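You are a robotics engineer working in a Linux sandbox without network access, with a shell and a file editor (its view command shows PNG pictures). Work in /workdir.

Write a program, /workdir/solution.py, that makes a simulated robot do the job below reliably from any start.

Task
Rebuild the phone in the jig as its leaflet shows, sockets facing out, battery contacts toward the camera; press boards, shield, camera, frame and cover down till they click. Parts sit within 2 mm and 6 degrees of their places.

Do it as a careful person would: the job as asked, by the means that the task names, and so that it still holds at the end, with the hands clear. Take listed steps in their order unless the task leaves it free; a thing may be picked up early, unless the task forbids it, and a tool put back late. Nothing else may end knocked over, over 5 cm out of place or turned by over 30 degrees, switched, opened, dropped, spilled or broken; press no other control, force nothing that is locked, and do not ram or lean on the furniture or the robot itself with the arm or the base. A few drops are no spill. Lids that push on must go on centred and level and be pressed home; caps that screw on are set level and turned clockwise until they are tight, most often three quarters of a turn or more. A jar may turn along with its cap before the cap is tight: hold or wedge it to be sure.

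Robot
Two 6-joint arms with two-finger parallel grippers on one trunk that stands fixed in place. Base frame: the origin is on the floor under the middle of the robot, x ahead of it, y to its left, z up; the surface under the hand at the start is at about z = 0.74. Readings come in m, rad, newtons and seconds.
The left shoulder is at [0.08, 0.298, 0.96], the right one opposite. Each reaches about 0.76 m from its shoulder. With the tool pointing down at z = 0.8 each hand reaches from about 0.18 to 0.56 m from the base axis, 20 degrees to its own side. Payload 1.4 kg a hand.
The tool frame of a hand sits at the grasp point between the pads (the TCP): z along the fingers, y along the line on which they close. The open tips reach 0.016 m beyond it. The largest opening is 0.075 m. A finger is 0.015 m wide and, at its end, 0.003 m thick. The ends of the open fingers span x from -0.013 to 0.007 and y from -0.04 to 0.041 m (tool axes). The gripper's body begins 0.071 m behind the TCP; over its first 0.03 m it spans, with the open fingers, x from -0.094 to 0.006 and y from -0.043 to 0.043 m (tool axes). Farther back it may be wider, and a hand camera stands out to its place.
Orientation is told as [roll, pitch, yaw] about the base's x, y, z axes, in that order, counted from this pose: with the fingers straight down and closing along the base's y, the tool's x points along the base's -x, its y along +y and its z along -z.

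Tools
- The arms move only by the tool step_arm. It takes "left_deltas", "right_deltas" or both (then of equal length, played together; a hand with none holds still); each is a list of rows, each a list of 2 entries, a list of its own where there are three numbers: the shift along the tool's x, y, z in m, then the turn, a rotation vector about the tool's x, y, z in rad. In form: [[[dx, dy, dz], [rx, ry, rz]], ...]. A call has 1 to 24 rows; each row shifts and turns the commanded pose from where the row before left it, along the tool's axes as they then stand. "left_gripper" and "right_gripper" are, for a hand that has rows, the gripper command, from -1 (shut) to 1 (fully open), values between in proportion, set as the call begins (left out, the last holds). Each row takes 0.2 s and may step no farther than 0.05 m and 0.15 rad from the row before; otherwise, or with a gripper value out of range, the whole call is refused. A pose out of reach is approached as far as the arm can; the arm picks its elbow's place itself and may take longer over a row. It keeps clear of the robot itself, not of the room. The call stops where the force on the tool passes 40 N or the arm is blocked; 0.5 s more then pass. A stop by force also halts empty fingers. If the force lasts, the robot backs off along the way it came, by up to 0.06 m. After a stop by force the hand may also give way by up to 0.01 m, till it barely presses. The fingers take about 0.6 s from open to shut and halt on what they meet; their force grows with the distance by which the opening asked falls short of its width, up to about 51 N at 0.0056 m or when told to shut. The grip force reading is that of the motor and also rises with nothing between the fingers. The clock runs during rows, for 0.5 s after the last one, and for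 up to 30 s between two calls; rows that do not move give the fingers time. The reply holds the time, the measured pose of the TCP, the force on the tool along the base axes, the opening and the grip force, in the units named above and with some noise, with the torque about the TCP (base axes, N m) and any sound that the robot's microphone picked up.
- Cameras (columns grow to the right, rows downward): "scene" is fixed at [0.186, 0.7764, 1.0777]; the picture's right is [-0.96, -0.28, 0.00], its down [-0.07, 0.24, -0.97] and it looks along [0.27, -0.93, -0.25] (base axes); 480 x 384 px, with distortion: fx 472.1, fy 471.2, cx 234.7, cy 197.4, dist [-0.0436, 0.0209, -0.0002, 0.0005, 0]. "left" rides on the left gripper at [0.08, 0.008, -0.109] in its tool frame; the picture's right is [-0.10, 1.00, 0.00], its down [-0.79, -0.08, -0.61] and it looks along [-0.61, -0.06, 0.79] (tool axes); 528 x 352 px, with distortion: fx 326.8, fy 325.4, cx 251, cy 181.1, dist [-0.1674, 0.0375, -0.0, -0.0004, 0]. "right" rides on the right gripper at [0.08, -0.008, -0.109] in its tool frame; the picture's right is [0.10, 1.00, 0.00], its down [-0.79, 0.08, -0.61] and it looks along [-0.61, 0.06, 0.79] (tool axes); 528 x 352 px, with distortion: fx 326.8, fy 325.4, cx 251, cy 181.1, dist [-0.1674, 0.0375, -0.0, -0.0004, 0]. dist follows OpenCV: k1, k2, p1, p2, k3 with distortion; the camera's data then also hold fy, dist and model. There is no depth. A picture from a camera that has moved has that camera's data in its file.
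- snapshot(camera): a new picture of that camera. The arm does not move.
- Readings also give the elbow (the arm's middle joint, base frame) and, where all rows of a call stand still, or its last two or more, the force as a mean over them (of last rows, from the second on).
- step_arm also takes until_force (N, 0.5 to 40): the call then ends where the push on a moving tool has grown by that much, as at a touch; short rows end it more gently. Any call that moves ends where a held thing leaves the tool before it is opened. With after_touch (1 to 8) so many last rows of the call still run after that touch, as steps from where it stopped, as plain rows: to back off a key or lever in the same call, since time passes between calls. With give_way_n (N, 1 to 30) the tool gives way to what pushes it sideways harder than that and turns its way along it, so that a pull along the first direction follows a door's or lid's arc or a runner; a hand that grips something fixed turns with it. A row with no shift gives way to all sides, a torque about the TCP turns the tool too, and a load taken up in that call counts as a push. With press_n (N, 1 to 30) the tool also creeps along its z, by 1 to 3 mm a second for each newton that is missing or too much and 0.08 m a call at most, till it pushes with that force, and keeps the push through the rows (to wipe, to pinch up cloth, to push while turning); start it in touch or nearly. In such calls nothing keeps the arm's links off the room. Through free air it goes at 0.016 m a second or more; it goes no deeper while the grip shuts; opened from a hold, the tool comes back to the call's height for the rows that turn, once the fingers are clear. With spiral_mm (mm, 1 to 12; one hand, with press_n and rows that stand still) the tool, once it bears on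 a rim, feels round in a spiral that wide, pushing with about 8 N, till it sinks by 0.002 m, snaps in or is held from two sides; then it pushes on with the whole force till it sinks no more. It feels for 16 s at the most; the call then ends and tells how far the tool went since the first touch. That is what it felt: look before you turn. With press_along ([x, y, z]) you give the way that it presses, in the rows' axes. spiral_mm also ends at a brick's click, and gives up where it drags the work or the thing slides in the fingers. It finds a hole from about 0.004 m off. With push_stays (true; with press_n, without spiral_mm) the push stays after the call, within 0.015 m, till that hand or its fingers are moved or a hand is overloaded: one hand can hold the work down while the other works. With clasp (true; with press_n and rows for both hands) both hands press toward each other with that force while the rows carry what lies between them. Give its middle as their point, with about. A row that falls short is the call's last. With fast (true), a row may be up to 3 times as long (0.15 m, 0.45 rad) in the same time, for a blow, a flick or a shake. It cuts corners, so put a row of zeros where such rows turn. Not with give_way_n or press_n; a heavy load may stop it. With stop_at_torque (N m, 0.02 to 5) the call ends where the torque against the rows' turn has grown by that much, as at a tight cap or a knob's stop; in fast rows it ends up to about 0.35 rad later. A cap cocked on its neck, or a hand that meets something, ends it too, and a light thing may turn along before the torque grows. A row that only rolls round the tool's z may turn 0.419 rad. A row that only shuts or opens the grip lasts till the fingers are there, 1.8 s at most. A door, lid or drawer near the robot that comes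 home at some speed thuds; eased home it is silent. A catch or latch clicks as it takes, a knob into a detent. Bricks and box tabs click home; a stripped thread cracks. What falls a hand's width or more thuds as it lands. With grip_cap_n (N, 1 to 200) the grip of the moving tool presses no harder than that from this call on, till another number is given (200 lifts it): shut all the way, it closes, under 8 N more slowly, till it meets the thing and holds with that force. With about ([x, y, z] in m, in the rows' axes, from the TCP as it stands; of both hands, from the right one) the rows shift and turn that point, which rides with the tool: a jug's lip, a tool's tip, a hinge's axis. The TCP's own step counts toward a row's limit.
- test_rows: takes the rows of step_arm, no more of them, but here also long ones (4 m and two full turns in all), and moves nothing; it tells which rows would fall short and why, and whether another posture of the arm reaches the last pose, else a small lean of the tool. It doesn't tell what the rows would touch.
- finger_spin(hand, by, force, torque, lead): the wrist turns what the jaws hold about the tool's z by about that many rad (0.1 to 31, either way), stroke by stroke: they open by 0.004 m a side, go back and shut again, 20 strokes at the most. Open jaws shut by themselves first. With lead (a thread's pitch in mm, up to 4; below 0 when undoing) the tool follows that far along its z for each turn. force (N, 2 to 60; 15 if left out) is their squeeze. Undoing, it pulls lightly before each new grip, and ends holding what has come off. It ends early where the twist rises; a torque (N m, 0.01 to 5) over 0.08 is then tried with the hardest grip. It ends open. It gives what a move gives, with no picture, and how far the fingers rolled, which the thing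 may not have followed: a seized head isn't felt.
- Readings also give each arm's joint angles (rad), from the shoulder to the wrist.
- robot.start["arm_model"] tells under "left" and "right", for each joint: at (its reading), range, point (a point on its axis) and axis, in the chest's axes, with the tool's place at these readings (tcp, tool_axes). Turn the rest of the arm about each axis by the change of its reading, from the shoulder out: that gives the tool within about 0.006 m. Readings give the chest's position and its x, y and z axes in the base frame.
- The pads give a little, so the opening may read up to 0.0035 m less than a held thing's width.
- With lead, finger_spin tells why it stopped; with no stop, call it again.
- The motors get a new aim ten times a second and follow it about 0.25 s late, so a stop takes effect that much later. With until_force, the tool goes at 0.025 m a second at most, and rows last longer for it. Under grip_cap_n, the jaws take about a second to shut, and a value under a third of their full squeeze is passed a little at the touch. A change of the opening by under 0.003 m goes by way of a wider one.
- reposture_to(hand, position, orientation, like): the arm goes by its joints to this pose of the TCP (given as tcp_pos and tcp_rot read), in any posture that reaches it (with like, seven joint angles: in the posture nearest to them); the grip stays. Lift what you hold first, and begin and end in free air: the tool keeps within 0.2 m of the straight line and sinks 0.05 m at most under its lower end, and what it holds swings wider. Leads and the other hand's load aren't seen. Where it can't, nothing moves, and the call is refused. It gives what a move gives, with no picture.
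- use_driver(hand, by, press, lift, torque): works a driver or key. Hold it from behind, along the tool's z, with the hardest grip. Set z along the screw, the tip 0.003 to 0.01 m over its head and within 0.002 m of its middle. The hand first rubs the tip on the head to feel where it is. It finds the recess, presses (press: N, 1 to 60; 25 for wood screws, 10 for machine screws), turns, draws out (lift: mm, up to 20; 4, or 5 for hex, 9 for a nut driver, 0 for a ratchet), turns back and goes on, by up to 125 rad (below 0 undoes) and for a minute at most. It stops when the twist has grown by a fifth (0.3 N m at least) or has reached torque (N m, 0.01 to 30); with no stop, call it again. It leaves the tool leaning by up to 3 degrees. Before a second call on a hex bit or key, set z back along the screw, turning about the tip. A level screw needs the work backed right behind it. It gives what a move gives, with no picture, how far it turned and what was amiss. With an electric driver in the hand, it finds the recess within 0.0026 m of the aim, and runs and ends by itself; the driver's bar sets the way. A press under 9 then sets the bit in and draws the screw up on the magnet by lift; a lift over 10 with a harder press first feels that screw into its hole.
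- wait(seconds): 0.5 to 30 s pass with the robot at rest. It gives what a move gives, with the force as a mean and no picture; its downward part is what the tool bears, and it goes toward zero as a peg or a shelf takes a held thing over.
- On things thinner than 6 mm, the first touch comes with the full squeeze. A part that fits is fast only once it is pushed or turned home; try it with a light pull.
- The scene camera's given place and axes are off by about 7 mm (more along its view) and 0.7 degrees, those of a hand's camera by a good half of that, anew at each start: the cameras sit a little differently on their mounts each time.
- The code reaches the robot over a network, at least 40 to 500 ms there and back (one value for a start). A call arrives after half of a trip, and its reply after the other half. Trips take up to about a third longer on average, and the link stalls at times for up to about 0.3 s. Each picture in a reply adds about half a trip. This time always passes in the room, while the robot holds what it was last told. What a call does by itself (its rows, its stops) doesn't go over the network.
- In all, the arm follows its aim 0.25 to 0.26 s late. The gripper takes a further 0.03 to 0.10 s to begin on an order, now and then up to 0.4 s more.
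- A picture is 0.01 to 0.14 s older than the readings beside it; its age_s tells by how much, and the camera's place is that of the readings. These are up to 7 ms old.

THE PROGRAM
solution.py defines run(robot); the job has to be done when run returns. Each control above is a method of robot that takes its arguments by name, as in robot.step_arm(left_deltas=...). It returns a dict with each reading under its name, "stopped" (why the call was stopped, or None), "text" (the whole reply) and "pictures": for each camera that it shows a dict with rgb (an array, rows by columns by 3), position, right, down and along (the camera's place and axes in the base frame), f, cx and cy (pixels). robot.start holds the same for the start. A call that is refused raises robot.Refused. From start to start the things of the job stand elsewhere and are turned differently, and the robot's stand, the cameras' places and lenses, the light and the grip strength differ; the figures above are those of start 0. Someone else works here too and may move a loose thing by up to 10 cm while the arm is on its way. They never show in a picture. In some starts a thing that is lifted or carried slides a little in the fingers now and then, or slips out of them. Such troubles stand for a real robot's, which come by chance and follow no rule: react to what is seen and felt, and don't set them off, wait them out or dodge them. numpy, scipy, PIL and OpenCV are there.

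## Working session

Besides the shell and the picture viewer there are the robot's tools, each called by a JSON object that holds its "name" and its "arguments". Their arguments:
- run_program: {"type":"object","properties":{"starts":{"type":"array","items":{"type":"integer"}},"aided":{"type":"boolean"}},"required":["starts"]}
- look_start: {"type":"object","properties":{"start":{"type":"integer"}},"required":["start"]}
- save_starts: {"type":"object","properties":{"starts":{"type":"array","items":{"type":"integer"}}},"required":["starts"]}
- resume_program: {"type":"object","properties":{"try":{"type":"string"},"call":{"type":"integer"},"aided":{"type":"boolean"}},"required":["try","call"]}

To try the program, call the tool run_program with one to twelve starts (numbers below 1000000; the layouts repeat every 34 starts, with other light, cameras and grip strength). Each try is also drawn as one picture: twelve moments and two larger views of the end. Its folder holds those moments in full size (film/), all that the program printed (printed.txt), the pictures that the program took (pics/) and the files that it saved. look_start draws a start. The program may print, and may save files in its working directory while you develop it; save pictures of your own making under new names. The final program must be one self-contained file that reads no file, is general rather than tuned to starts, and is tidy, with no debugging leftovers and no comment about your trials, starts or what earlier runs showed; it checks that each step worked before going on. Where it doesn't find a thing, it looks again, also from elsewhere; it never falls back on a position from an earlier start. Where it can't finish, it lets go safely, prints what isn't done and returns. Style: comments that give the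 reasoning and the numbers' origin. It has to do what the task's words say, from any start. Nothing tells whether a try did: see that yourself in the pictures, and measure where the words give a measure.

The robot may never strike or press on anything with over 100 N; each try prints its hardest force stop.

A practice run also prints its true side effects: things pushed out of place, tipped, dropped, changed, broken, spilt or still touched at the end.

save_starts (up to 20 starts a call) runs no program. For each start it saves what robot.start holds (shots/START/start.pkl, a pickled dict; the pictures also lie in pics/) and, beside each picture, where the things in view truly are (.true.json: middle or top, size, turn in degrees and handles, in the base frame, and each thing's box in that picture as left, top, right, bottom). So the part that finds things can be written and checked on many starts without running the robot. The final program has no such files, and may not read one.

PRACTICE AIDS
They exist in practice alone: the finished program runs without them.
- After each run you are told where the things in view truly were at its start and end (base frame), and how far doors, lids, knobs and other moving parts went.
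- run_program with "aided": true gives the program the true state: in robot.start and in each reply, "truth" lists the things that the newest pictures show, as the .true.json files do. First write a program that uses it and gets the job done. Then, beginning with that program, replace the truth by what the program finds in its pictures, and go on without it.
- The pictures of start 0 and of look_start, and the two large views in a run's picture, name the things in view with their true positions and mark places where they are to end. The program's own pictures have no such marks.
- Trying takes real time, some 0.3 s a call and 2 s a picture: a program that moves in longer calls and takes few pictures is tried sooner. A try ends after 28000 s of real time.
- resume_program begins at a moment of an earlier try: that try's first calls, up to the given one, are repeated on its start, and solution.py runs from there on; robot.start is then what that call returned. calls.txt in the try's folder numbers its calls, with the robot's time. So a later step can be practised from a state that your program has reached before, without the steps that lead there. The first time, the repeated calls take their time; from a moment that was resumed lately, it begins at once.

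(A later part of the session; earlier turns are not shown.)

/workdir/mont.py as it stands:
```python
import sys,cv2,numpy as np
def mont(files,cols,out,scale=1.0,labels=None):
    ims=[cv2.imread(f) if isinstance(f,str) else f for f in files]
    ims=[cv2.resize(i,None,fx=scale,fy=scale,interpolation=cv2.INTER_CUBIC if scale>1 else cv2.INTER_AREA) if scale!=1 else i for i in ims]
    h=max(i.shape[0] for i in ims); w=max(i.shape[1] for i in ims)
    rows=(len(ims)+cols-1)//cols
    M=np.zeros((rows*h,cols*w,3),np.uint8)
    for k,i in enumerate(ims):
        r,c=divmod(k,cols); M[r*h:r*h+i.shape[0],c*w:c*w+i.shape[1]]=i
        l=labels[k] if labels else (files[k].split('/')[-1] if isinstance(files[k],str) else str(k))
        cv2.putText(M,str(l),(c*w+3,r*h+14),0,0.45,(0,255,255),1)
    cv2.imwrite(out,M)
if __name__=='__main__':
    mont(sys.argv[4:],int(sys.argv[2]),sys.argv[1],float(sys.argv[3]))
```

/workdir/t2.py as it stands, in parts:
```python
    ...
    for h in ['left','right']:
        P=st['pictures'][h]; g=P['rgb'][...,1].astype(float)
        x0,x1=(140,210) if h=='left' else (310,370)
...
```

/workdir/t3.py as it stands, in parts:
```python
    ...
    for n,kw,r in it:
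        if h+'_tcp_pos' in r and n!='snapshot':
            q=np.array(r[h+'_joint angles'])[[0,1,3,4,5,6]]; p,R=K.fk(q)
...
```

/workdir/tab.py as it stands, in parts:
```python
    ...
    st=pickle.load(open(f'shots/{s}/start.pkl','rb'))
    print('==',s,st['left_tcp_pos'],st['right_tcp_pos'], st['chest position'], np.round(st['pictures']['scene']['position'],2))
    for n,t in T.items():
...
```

```bash
cd /workdir; cat > vis.py <<'E'
import cv2
import numpy as np
from scipy.ndimage import gaussian_filter1d
from scipy.spatial import ConvexHull
from scipy.spatial.transform import Rotation


def turn(vector):
    return Rotation.from_rotvec(vector).as_matrix()


def turn_vector(matrix):
    return Rotation.from_matrix(matrix[:3, :3]).as_rotvec()


def pose(position=(0, 0, 0), axes=None, yaw=0.0):
    matrix = np.eye(4)
    matrix[:3, :3] = turn([0, 0, np.radians(yaw)]) if axes is None else axes
    matrix[:3, 3] = position
    return matrix


def inverse(matrix):
    return np.linalg.inv(matrix)


def apply(matrix, points):
    return np.asarray(points, float) @ matrix[:3, :3].T + matrix[:3, 3]


def from_twist(twist):
    return pose(twist[:3], turn(twist[3:]))


def to_twist(matrix):
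    return np.r_[matrix[:3, 3], turn_vector(matrix)]


def yaw_of(matrix):
    return np.degrees(np.arctan2(matrix[1, 0], matrix[0, 0]))


class Solid:
    """A convex body: the planes that bound it, its edges and its colours."""

    def __init__(self, low, high, top, side=None, plain=False):
        low, high = np.asarray(low, float), np.asarray(high, float)
        self.corners = np.vstack([low, high])
        planes = ConvexHull(self.corners).equations
        self.planes = planes[np.unique(planes.round(4), axis=0, return_index=True)[1]]
        self.edges = np.concatenate([np.stack([high, np.roll(high, -1, 0)], 1),
                                     np.stack([low, np.roll(low, -1, 0)], 1),
                                     np.stack([low, high], 1)])
        self.top = np.array(top, float)
        self.side = 0.7 * self.top if side is None else np.array(side, float)
        self.plain = plain
        self.flat = high[0, 2] - low[0, 2] < 0.1
        if self.flat:
            self.edges = self.edges[:len(high)]


def block(left, right, near, far, low, high, radius, top, side=None):
    """An upright block with rounded corners; a print on a face where low == high."""
    radius = min(radius, (right - left) / 2 - 0.01, (far - near) / 2 - 0.01)
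    steps = 0 if radius <= 0 else 2 if radius < 2 else 4
    outline = []
    for quarter, (x, y) in enumerate([(right - radius, far - radius), (left + radius, far - radius),
                                      (left + radius, near + radius), (right - radius, near + radius)]):
        # The polygon is widened so that it strays equally in and out of the arc.
        angles = (quarter + (np.arange(steps + 1) / steps if steps else np.array([0.5]))) * np.pi / 2
        outline += [(x + radius * np.cos(a), y + radius * np.sin(a)) for a in angles]
    outline = np.array(outline)
    ones = np.ones((len(outline), 1))
    return Solid(np.hstack([outline, low * ones]), np.hstack([outline, max(high, low + 0.02) * ones]), top, side)


class Picture:
    """A picture, addressed in the pixels of an ideal pinhole camera centred on its axis."""

    def __init__(self, data):
        self.rgb = np.asarray(data["rgb"], np.float32)
        self.f = data["f"]
        self.scale = np.array([data["f"], data.get("fy", data["f"])])
        self.centre = np.array([data["cx"], data["cy"]])
        self.dist = data.get("dist", np.zeros(5))
        axes = np.array([data["right"], data["down"], data["along"]]).T
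        self.pose = pose(1000 * np.array(data["position"]), Rotation.from_matrix(axes).as_matrix())

    def pixels(self, uv):
        k1, k2, p1, p2, k3 = self.dist
        x, y = uv[..., 0] / self.f, uv[..., 1] / self.f
        r2 = np.minimum(x * x + y * y, 2.0)
        radial = 1 + r2 * (k1 + r2 * (k2 + r2 * k3))
        bent = np.stack([x * radial + 2 * p1 * x * y + p2 * (r2 + 2 * x * x),
                         y * radial + 2 * p2 * x * y + p1 * (r2 + 2 * y * y)], -1)
        return bent * self.scale + self.centre

    def inside(self, uv, margin=2):
        xy = self.pixels(uv)
        return ((xy >= margin) & (xy <= np.array(self.rgb.shape[1::-1]) - 1 - margin)).all(-1)

    def project(self, points):
        return self.f * points[..., :2] / np.maximum(points[..., 2:], 1.0)

    def sample(self, uv):
        xy = self.pixels(uv).astype(np.float32)
        return cv2.remap(self.rgb, xy, None, cv2.INTER_CUBIC, borderMode=cv2.BORDER_REPLICATE)
E
cat > tools.py <<'E'
import pickle,glob,json
from vis import *
from mont import mont
def load(run,cam=None):
    it=pickle.load(open(f'runs/{run}/log.pkl','rb')); out=[]; last=it[0][2]
    for n,kw,r in it:
        if 'left_tcp_pos' in r: last=r
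        if n=='snapshot':
            for c,p in r['pictures'].items():
                if cam in (None,c):
                    P=Picture(p); P.cam=c; P.reading=last; P.truth={t['name']:t for t in r.get('truth',[])}; P.run=run; out.append(P)
    return out
def truth_pose(t,z=None):
    c=np.array(t['centre'])*1000
    return pose([c[0],c[1],t['foot_top_z'][0]*1000 if z is None else z],yaw=t['yaw'])
def ortho(P,Tco,x0,x1,y0,y1,z,res=8,grid=5):
    xs=np.arange(x0,x1,1/res); ys=np.arange(y1,y0,-1/res)
    X,Y=np.meshgrid(xs,ys); pts=np.stack([X,Y,np.full_like(X,z)],-1)
    uv=P.project(apply(Tco,pts)); im=P.sample(uv); im[~P.inside(uv)]=0
    im=np.clip(im,0,255)
    im=(255*(im/255)**0.7).astype(np.uint8)[...,::-1].copy()
    if grid:
        for x in np.arange(np.ceil(x0/grid)*grid,x1,grid):
            u=int(round((x-x0)*res))
            for y in np.arange(np.ceil(y0/grid)*grid,y1,grid):
                v=int(round((y1-y)*res)); cv2.drawMarker(im,(u,v),(0,0,255),0,5,1)
            if x%(2*grid)==0: cv2.putText(im,f'{x:.0f}',(u-8,im.shape[0]-4),0,0.45,(255,0,255),1)
        for y in np.arange(np.ceil(y0/grid/2)*2*grid,y1,2*grid):
            cv2.putText(im,f'{y:.0f}',(2,int(round((y1-y)*res))+4),0,0.45,(255,0,255),1)
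    return im
E
cat > t6.py <<'E'
from tools import *
Ps=load('005_start0')
ims=[]
for i in [8,10,12]:
    P=Ps[i]; T=inverse(P.pose)@truth_pose(P.truth['stripped grey chassis'])
    ims.append(ortho(P,T,-65,65,-100,100,4,5,10))
mont(ims,3,'v/a.png')
E
python3 t6.py
```

```text
(no output)
```

View /workdir/v/a.png

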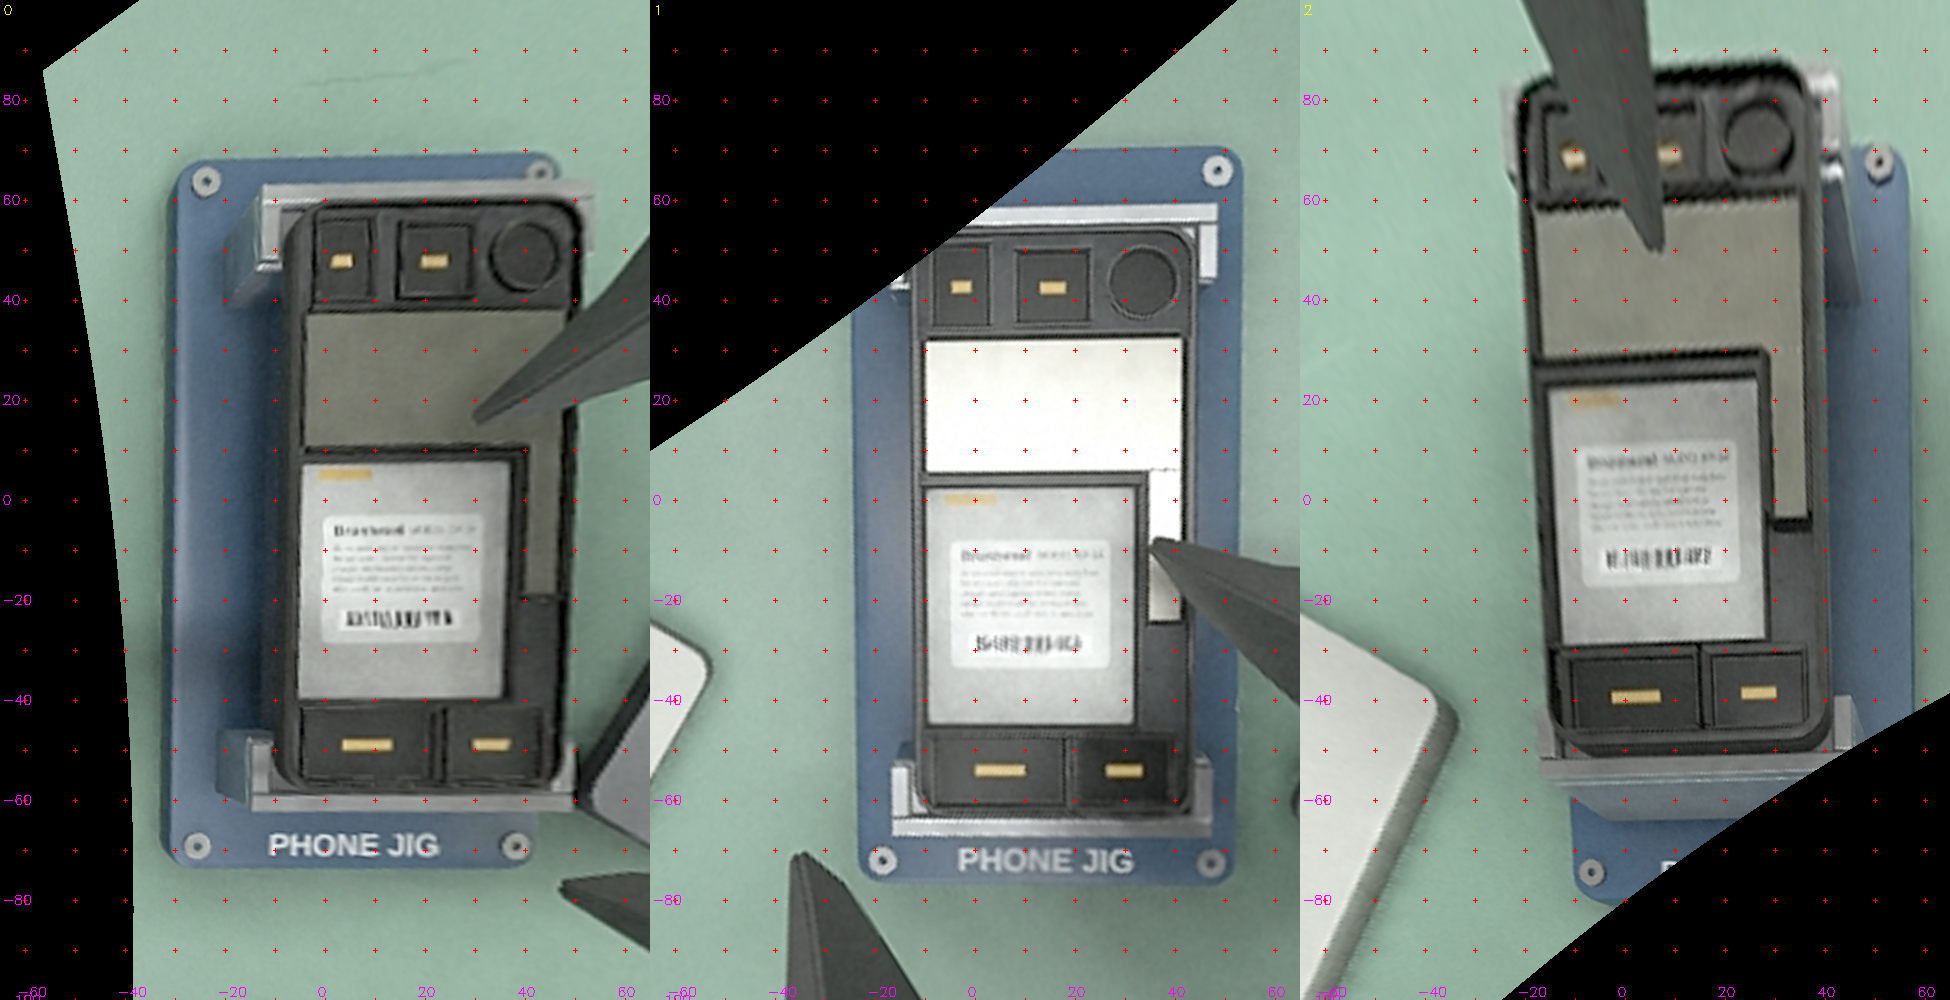

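```bash
cd /workdir; cat >> vis.py <<'E'


class Body:
    """A shape at a pose. A held body rides with the camera, any other stands in the room."""

    def __init__(self, name, solids, at=None):
        self.name, self.solids = name, solids
        self.pose = np.eye(4) if at is None else at
        self.edges = np.concatenate([s.edges for s in solids])
        self.owner = np.concatenate([np.full(len(s.edges), i) for i, s in enumerate(solids)])


def cast(picture, placed, uv):
    """Depth and colour of what each ray meets first; placed holds (body, its pose in the camera)."""
    shape = uv.shape[:-1]
    uv = uv.reshape(-1, 2)
    rays = np.c_[uv / picture.f, np.ones(len(uv))]
    depth = np.full(len(uv), np.inf)
    colour = np.tile(np.array(MAT, float), (len(uv), 1))
    u, v = np.ascontiguousarray(uv.T)
    for body, at in placed:
        for solid in body.solids:
            corners = apply(at, solid.corners)
            if corners[:, 2].max() < 5:
                continue
            box = picture.project(corners)
            low, high = box.min(0), box.max(0)
            near = np.flatnonzero((u >= low[0]) & (u <= high[0]) & (v >= low[1]) & (v <= high[1]))
            if not len(near):
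                continue
            normals = solid.planes[:, :3] @ at[:3, :3].T
            outside = solid.planes[:, 3] - normals @ at[:3, 3]
            front = outside > 0
            if not front.any():
                continue
            # In terms of 1 / depth, a ray enters at the least value of the faces turned to the camera.
            inverse_depth = (normals / -outside[:, None]) @ rays[near].T
            face = inverse_depth[front].argmin(0)
            enter = inverse_depth[front].min(0)
            hit = (enter > inverse_depth[~front].max(0)) & (enter * np.minimum(depth[near], 1e6) > 1)
            depth[near[hit]] = 1 / enter[hit]
            upward = solid.planes[front, 2][face[hit]] > 0.7
            colour[near[hit]] = np.where(upward[:, None], solid.top, solid.side)
    return depth.reshape(shape), colour.reshape(shape + (3,))


MAT = (108, 138, 115)
STEP = 0.5          # px between the samples of a profile across an edge
HALF = 6            # samples to either side of the edge that make up its expected profile


class Edges:
    """Points on the visible edges of bodies, with how well the picture shows each edge nearby."""

    def __init__(self, picture, placed, traced, reach, spacing=4.0):
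        rows = []
        for index in traced:
            body, at = placed[index]
            ends = apply(at, body.edges)
            edge = np.flatnonzero(ends[:, :, 2].max(1) > 20)
            ends = ends[edge]
            # Edges that pass behind the camera are cut 15 mm in front of it.
            rise = ends[:, 1, 2] - ends[:, 0, 2]
            cut = np.clip((15 - ends[:, :, 2]), 0, None) / np.maximum(np.abs(rise), 1e-9)[:, None]
            span = np.c_[cut[:, 0], 1 - cut[:, 1]]
            ends = ends[:, :1] + span[..., None] * (ends[:, 1:] - ends[:, :1])
            flat = picture.project(ends)
            line = flat[:, 1] - flat[:, 0]
            length = np.linalg.norm(line, axis=1)
            count = np.where(length < 0.8, 0, np.maximum(1, np.round(length / spacing))).astype(int)
            which = np.repeat(np.arange(len(edge)), count)
            share = (np.arange(len(which)) - np.repeat(np.cumsum(count) - count, count) + 0.5) / count[which]
            along = share * ends[which, 0, 2] / (share * ends[which, 0, 2] + (1 - share) * ends[which, 1, 2])
            rows.append(np.c_[ends[which, 0] + along[:, None] * (ends[which, 1] - ends[which, 0]),
                              line[which] / length[which, None],
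                              np.minimum(1, length[which] / count[which] / spacing),
                              np.full(len(which), index), edge[which],
                              span[which, 0] + along * (span[which, 1] - span[which, 0])])
        rows = np.vstack(rows)
        rows = rows[picture.inside(picture.project(rows[:, :3]), 4)]
        uv, normal = picture.project(rows[:, :3]), rows[:, [4, 3]] * [1, -1]
        depth, colour = cast(picture, placed, uv[:, None] + np.array([-0.05, 0.05])[:, None] * normal[:, None])
        seen = (depth.min(1) > rows[:, 2] - 0.3) & (np.abs(colour[:, 0] - colour[:, 1]).max(1) > 12)
        rows, uv, normal = rows[seen], uv[seen], normal[seen]
        self.points, self.normal, self.uv = rows[:, :3], normal, uv
        self.weight, self.body = rows[:, 5], rows[:, 6].astype(int)
        self.edge, self.along = rows[:, 7].astype(int), rows[:, 8]
        self.shifts = np.arange(-round(reach / STEP), round(reach / STEP) + 1) * STEP
        if not len(rows):
            self.match = self.gain = np.zeros((0, len(self.shifts)))
            return

        # The expected change of colour across the edge, neighbouring edges included.
        offsets = (np.arange(-HALF - 1, HALF + 1) + 0.5) * STEP
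        expected = cast(picture, placed, uv[:, None] + offsets[:, None] * normal[:, None])[1]
        window = np.exp(-0.5 * (np.arange(-HALF, HALF + 1) * STEP / 2.0) ** 2)[:, None]
        expected = gaussian_filter1d(np.diff(expected, axis=1), 0.9 / STEP, axis=1, mode="constant")
        size = np.sqrt((window * expected ** 2).sum((1, 2)))

        # The change found in the picture, averaged along the edge against the grain.
        far = HALF + len(self.shifts) // 2
        across = uv[:, None] + ((np.arange(-far - 1, far + 1) + 0.5) * STEP)[:, None] * normal[:, None]
        found = sum(picture.sample(across + side * rows[:, None, 3:5]) for side in (-1.3, 0, 1.3)) / 3
        found = gaussian_filter1d(np.diff(found, axis=1), 0.5 / STEP, axis=1)
        found = np.lib.stride_tricks.sliding_window_view(found, 2 * HALF + 1, axis=1)
        response = np.einsum("nsck,nkc->ns", found, window * expected) / size[:, None]
        energy = np.sqrt(np.einsum("nsck,k->ns", found ** 2, window[:, 0]))
        self.size = size
        self.response = response
        self.match = response / (energy + 1.0)
        self.gain = response / size[:, None]

    def peaks(self, count=3):
        """The best few places of each edge along its normal (px), and their worth (0 to 1)."""
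        r = self.response
        middle = r[:, 1:-1]
        worth = (np.clip((self.match[:, 1:-1] - 0.45) / 0.35, 0, 1) * np.clip((self.gain[:, 1:-1] - 0.15) / 0.35, 0, 1)
                 * np.clip(4 / np.maximum(self.gain[:, 1:-1], 1e-3) - 0.5, 0.3, 1) * np.clip(middle / 10, 0, 1))
        worth *= (middle > r[:, :-2]) & (middle >= r[:, 2:])
        place = self.shifts[1:-1] + STEP * 0.5 * (r[:, 2:] - r[:, :-2]) / np.maximum(2 * middle - r[:, 2:] - r[:, :-2], 1e-6)
        best = np.argsort(-worth, axis=1)[:, :count]
        worth = np.take_along_axis(worth, best, 1)
        return np.where(worth > 0, np.take_along_axis(place, best, 1), 0), worth
E
cat > models.py <<'E'
# rows: left,right,near,far,low,high,radius,top colour,side colour
BLACK=(38,38,36); BSIDE=(20,20,19); GOLD=(175,135,70); STEEL=(125,128,128); SSIDE=(85,95,100)
M={}
M['jig']=[
 [-42.5,42.5,-80,80,-24,-16,6,(50,72,105),(35,55,85)],
 *[[x-3,x+3,y-3,y+3,-16,-15.5,3,(120,122,122),None] for x in(-36,36) for y in(-74,74)],
 [-22,22,-52,52,-16,0,0,(60,75,95),(55,70,90)],
 [-32,32,-62,-50,-16,0,0,STEEL,SSIDE],
 [-32,32,50,62,-16,0,0,STEEL,SSIDE],
]
M['chassis']=[
 [-27.5,27.5,-57.5,57.5,0,4,7,BLACK,BSIDE],
 [-25.2,25,10.3,36.2,4,4,0,(100,100,85),None],
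 [18.6,25,-18.9,10.3,4,4,0,(100,100,85),None],
 [-24.9,15.7,-39.1,7.3,4,4,0,(150,152,150),None],
 [-20.2,-16.2,45.4,47.8,4,4,0,GOLD,None],
 [-2.8,2.2,45.1,47.5,4,4,0,GOLD,None],
 [-15.5,-5.5,-49.4,-47.2,4,4,0,GOLD,None],
 [10.2,17.2,-49.4,-47.2,4,4,0,GOLD,None],
]
E
cat >> tools.py <<'E'

def build(name,rows): return Body(name,[block(*r) for r in rows])
def overlay(P,placed,E=None,scale=2,res=None):
    im=np.clip(P.rgb,0,255); im=(255*(im/255)**0.8).astype(np.uint8)[...,::-1]
    im=cv2.resize(im,None,fx=scale,fy=scale,interpolation=cv2.INTER_CUBIC)
    if E is None: E=Edges(P,placed,range(len(placed)),3)
    if len(E.uv):
      pl,w=E.peaks()
      for uv,n,p,ww in zip(E.uv,E.normal,pl,w):
        k=np.argmax(ww*np.exp(-p**2/2)); good=ww[k]>0.2 and abs(p[k])<1
        a=(P.pixels(uv)+0.5)*scale-0.5
        cv2.circle(im,tuple((a*16).astype(int)),16,(0,255,0) if good else (0,0,255),-1,cv2.LINE_AA,4)
    return cv2.rotate(im,cv2.ROTATE_180)
def render(P,placed):
    h,w=P.rgb.shape[:2]; X,Y=np.meshgrid(np.arange(w),np.arange(h))
    K=np.array([[P.scale[0],0,P.centre[0]],[0,P.scale[1],P.centre[1]],[0,0,1]])
    uv=cv2.undistortPointsIter(np.stack([X,Y],-1).reshape(-1,1,2).astype(float),K,np.array(P.dist,float),None,None,(1,30,0)).reshape(h,w,2)*P.f
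    return cast(P,placed,uv)
def jac(P,pts,normal):
    # d(normal . uv)/d(point in camera)
    z=pts[:,2]; g=np.c_[normal/z[:,None],-(normal*pts[:,:2]).sum(1)/z**2]*P.f
    return g
def simple_fit(P,bodies,Tco,sig,reaches=(10,5,3),others=[]):
    """fit one common pose"""
    T0=Tco.copy()
    for R in reaches:
        placed=[(b,Tco@b.pose) for b in bodies]+others
        E=Edges(P,placed,range(len(bodies)),R)
        if len(E.uv)<5: return Tco,0
        pl,w=E.peaks(); w=w*E.weight[:,None]
        loc=apply(inverse(Tco),E.points)
        if R>4:
            g=np.arange(-R,R+1.); S=np.stack(np.meshgrid(g,g),-1).reshape(-1,2)
            d=E.normal@S.T
            sc=(w[:,:,None]*np.exp(-0.5*((pl[:,:,None]-d[:,None])/1.5)**2)).max(1).sum(0)
            s=S[sc.argmax()]; c=E.points.mean(0)
            Tco=pose(np.r_[s*c[2]/P.f,0])@Tco
        for s in ([3,2.5,2,1.5,1.2,1,1] if R>4 else [1.2,1,0.8,0.7,0.7]):
            pts=apply(Tco,loc); d=((P.project(pts)-E.uv)*E.normal).sum(1)
            r=pl-d[:,None]; ww=w/(1+(r/s)**2)**2; k=ww.argmax(1); I=np.arange(len(k)); r=r[I,k]; ww=ww[I,k]
            g=jac(P,pts,E.normal)@Tco[:3,:3]; J=np.c_[g,np.cross(loc,g)]
            e=to_twist(inverse(T0)@Tco); W=1/np.array(sig)**2
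            x=np.linalg.solve(J.T@(J*ww[:,None])/s**2+np.diag(W),J.T@(ww*r)/s**2-W*e)
            Tco=Tco@from_twist(x)
    return Tco,(ww.sum()/E.weight.sum())
def search(P,bodies,T,sig,span=30,step=12):
    best=[]
    for dx in np.arange(-span,span+1,step):
        for dy in np.arange(-span,span+1,step):
            T1=pose([dx,dy,0])@T
            best.append(simple_fit(P,bodies,T1,sig,(14,8,4))[::-1])
    s,T=max(best,key=lambda a:a[0])
    return simple_fit(P,bodies,T,sig,(8,5,3,3))
E
cat > t7.py <<'E'
from tools import *
from models import M
import time
Ps=load('005_start0')+load('007_start28')[-14:-8]
B=[build(n,M[n]) for n in ['chassis','jig']]
ims=[];out=[]
for i,P in enumerate(Ps):
    if 'stripped grey chassis' not in P.truth: continue
    T=inverse(P.pose)@truth_pose(P.truth['stripped grey chassis'])
    t=time.time(); T1,s=search(P,B[:1],T,[20,20,20,.07,.07,.07],span=24,step=12)
    print(i,round(s,2),to_twist(inverse(T)@T1).round(3),time.time()-t)
    ims.append(overlay(P,[(b,T1) for b in B],scale=1)); out.append((P,T1))
pickle.dump(out,open('jigviews.pkl','wb'))
mont(ims,4,'v/a.png',0.95)
E
python3 t7.py
```

```text
0 0.51 [ 1.5646e+01 -1.9704e+01 -4.2100e+00 -1.9000e-02 -7.1000e-02 -3.7000e-02] 1.0840072631835938
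1 0.58 [ 2.0265e+01 -4.0120e+00 -2.8863e+01 -2.0000e-02 -6.3000e-02 -1.0000e-02] 1.0515904426574707
2 0.46 [ 1.5229e+01 -4.2540e+00 -2.3580e+00  3.0000e-02 -1.9000e-02  2.0000e-03] 1.3356919288635254
3 0.4 [ 1.8943e+01  5.5300e+00  1.0702e+01  4.1000e-02 -5.5000e-02 -1.0000e-03] 1.4143476486206055
4 0.46 [ 1.5041e+01  9.4160e+00  5.5540e+00  6.5000e-02 -4.1000e-02  1.5000e-02] 1.3242180347442627
5 0.47 [ 1.5079e+01  9.2090e+00  2.5410e+00  7.1000e-02 -3.3000e-02  1.5000e-02] 1.3235704898834229
6 0.34 [12.657  1.084  8.134  0.015 -0.08  -0.019] 1.6795918941497803
7 0.46 [ 1.6329e+01  4.3400e-01  5.9910e+00  4.2000e-02 -2.8000e-02  5.0000e-03] 1.7363135814666748
8 0.37 [1.2346e+01 1.1000e-01 1.1612e+01 4.6000e-02 6.4000e-02 7.0000e-03] 1.7526285648345947
9 0.37 [ 1.5283e+01 -3.8360e+00  4.5170e+00  5.2000e-02  1.8000e-02  7.0000e-03] 1.6582372188568115
10 0.36 [ 1.5405e+01 -5.0060e+00  3.3100e+00  5.0000e-03 -1.6000e-02  1.0000e-03] 1.5898003578186035
11 0.39 [ 5.159  7.695 -3.952  0.07  -0.02   0.008] 1.6449475288391113/workdir/vis.py:213: RuntimeWarning: invalid value encountered in divide
  response = np.einsum("nsck,nkc->ns", found, window * expected) / size[:, None]
numpy/linalg/_linalg.py:2431: RuntimeWarning: invalid value encountered in det
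  r = _umath_linalg.det(a, signature=signature)
Traceback (most recent call last):
  File "/workdir/t7.py", line 10, in <module>
    t=time.time(); T1,s=search(P,B[:1],T,[20,20,20,.07,.07,.07],span=24,step=12)
                        ~~~~~~^^^^^^^^^^^^^^^^^^^^^^^^^^^^^^^^^^^^^^^^^^^^^^^^^^
  File "/workdir/tools.py", line 81, in search
    best.append(simple_fit(P,bodies,T1,sig,(14,8,4))[::-1])
                ~~~~~~~~~~^^^^^^^^^^^^^^^^^^^^^^^^^^
  File "/workdir/tools.py", line 72, in simple_fit
    e=to_twist(inverse(T0)@Tco); W=1/np.array(sig)**2
  File "/workdir/vis.py", line 36, in to_twist
    return np.r_[matrix[:3, 3], turn_vector(matrix)]
                                ~~~~~~~~~~~^^^^^^^^
  File "/workdir/vis.py", line 13, in turn_vector
    return Rotation.from_matrix(matrix[:3, :3]).as_rotvec()
           ~~~~~~~~~~~~~~~~~~~~^^^^^^^^^^^^^^^^
  File "scipy/spatial/transform/_rotation.pyx", line 1159, in scipy.spatial.transform._rotation.Rotation.from_matrix
numpy.linalg.LinAlgError: SVD did not converge
```

View /workdir/v/a.png

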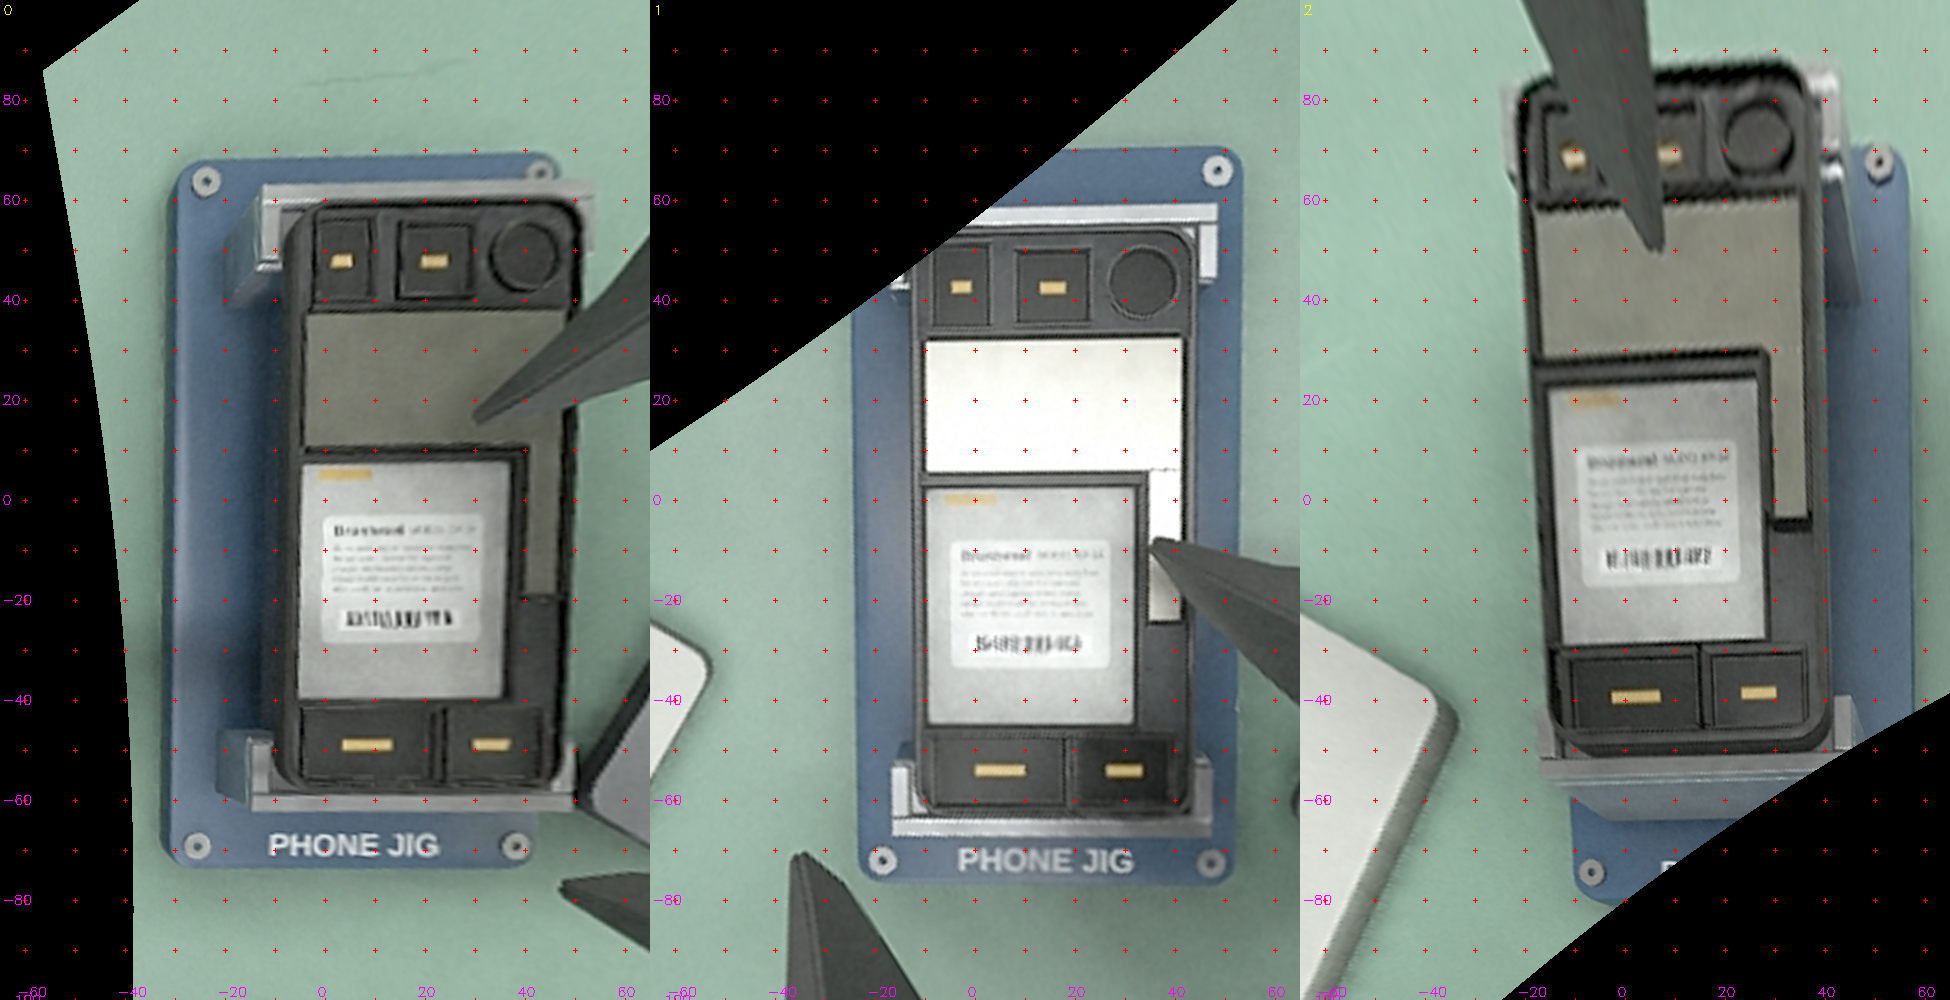

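```bash
cd /workdir; sed -i 's/size = np.sqrt((window \* expected \*\* 2).sum((1, 2)))/size = np.sqrt((window * expected ** 2).sum((1, 2))) + 1e-3/' vis.py; sed -i 's/print(i,round.*/print(i,round(s,2),end=" | ")/; s/mont(ims,4,.v\/a.png.,0.95)/mont([i[90:,100:440] for i in ims],5,"v\/a.png",1.15)/' t7.py; python3 t7.py
```

```text
0 0.51 | 1 0.58 | 2 0.46 | 3 0.4 | 4 0.46 | 5 0.47 | 6 0.34 | 7 0.46 | 8 0.37 | 9 0.37 | 10 0.36 | 11 0.39 | 12 0.36 | 13 0.5 | 14 0.43 | 15 0.27 | 16 0.42 | 17 0.44 | 18 0.46 | 
```

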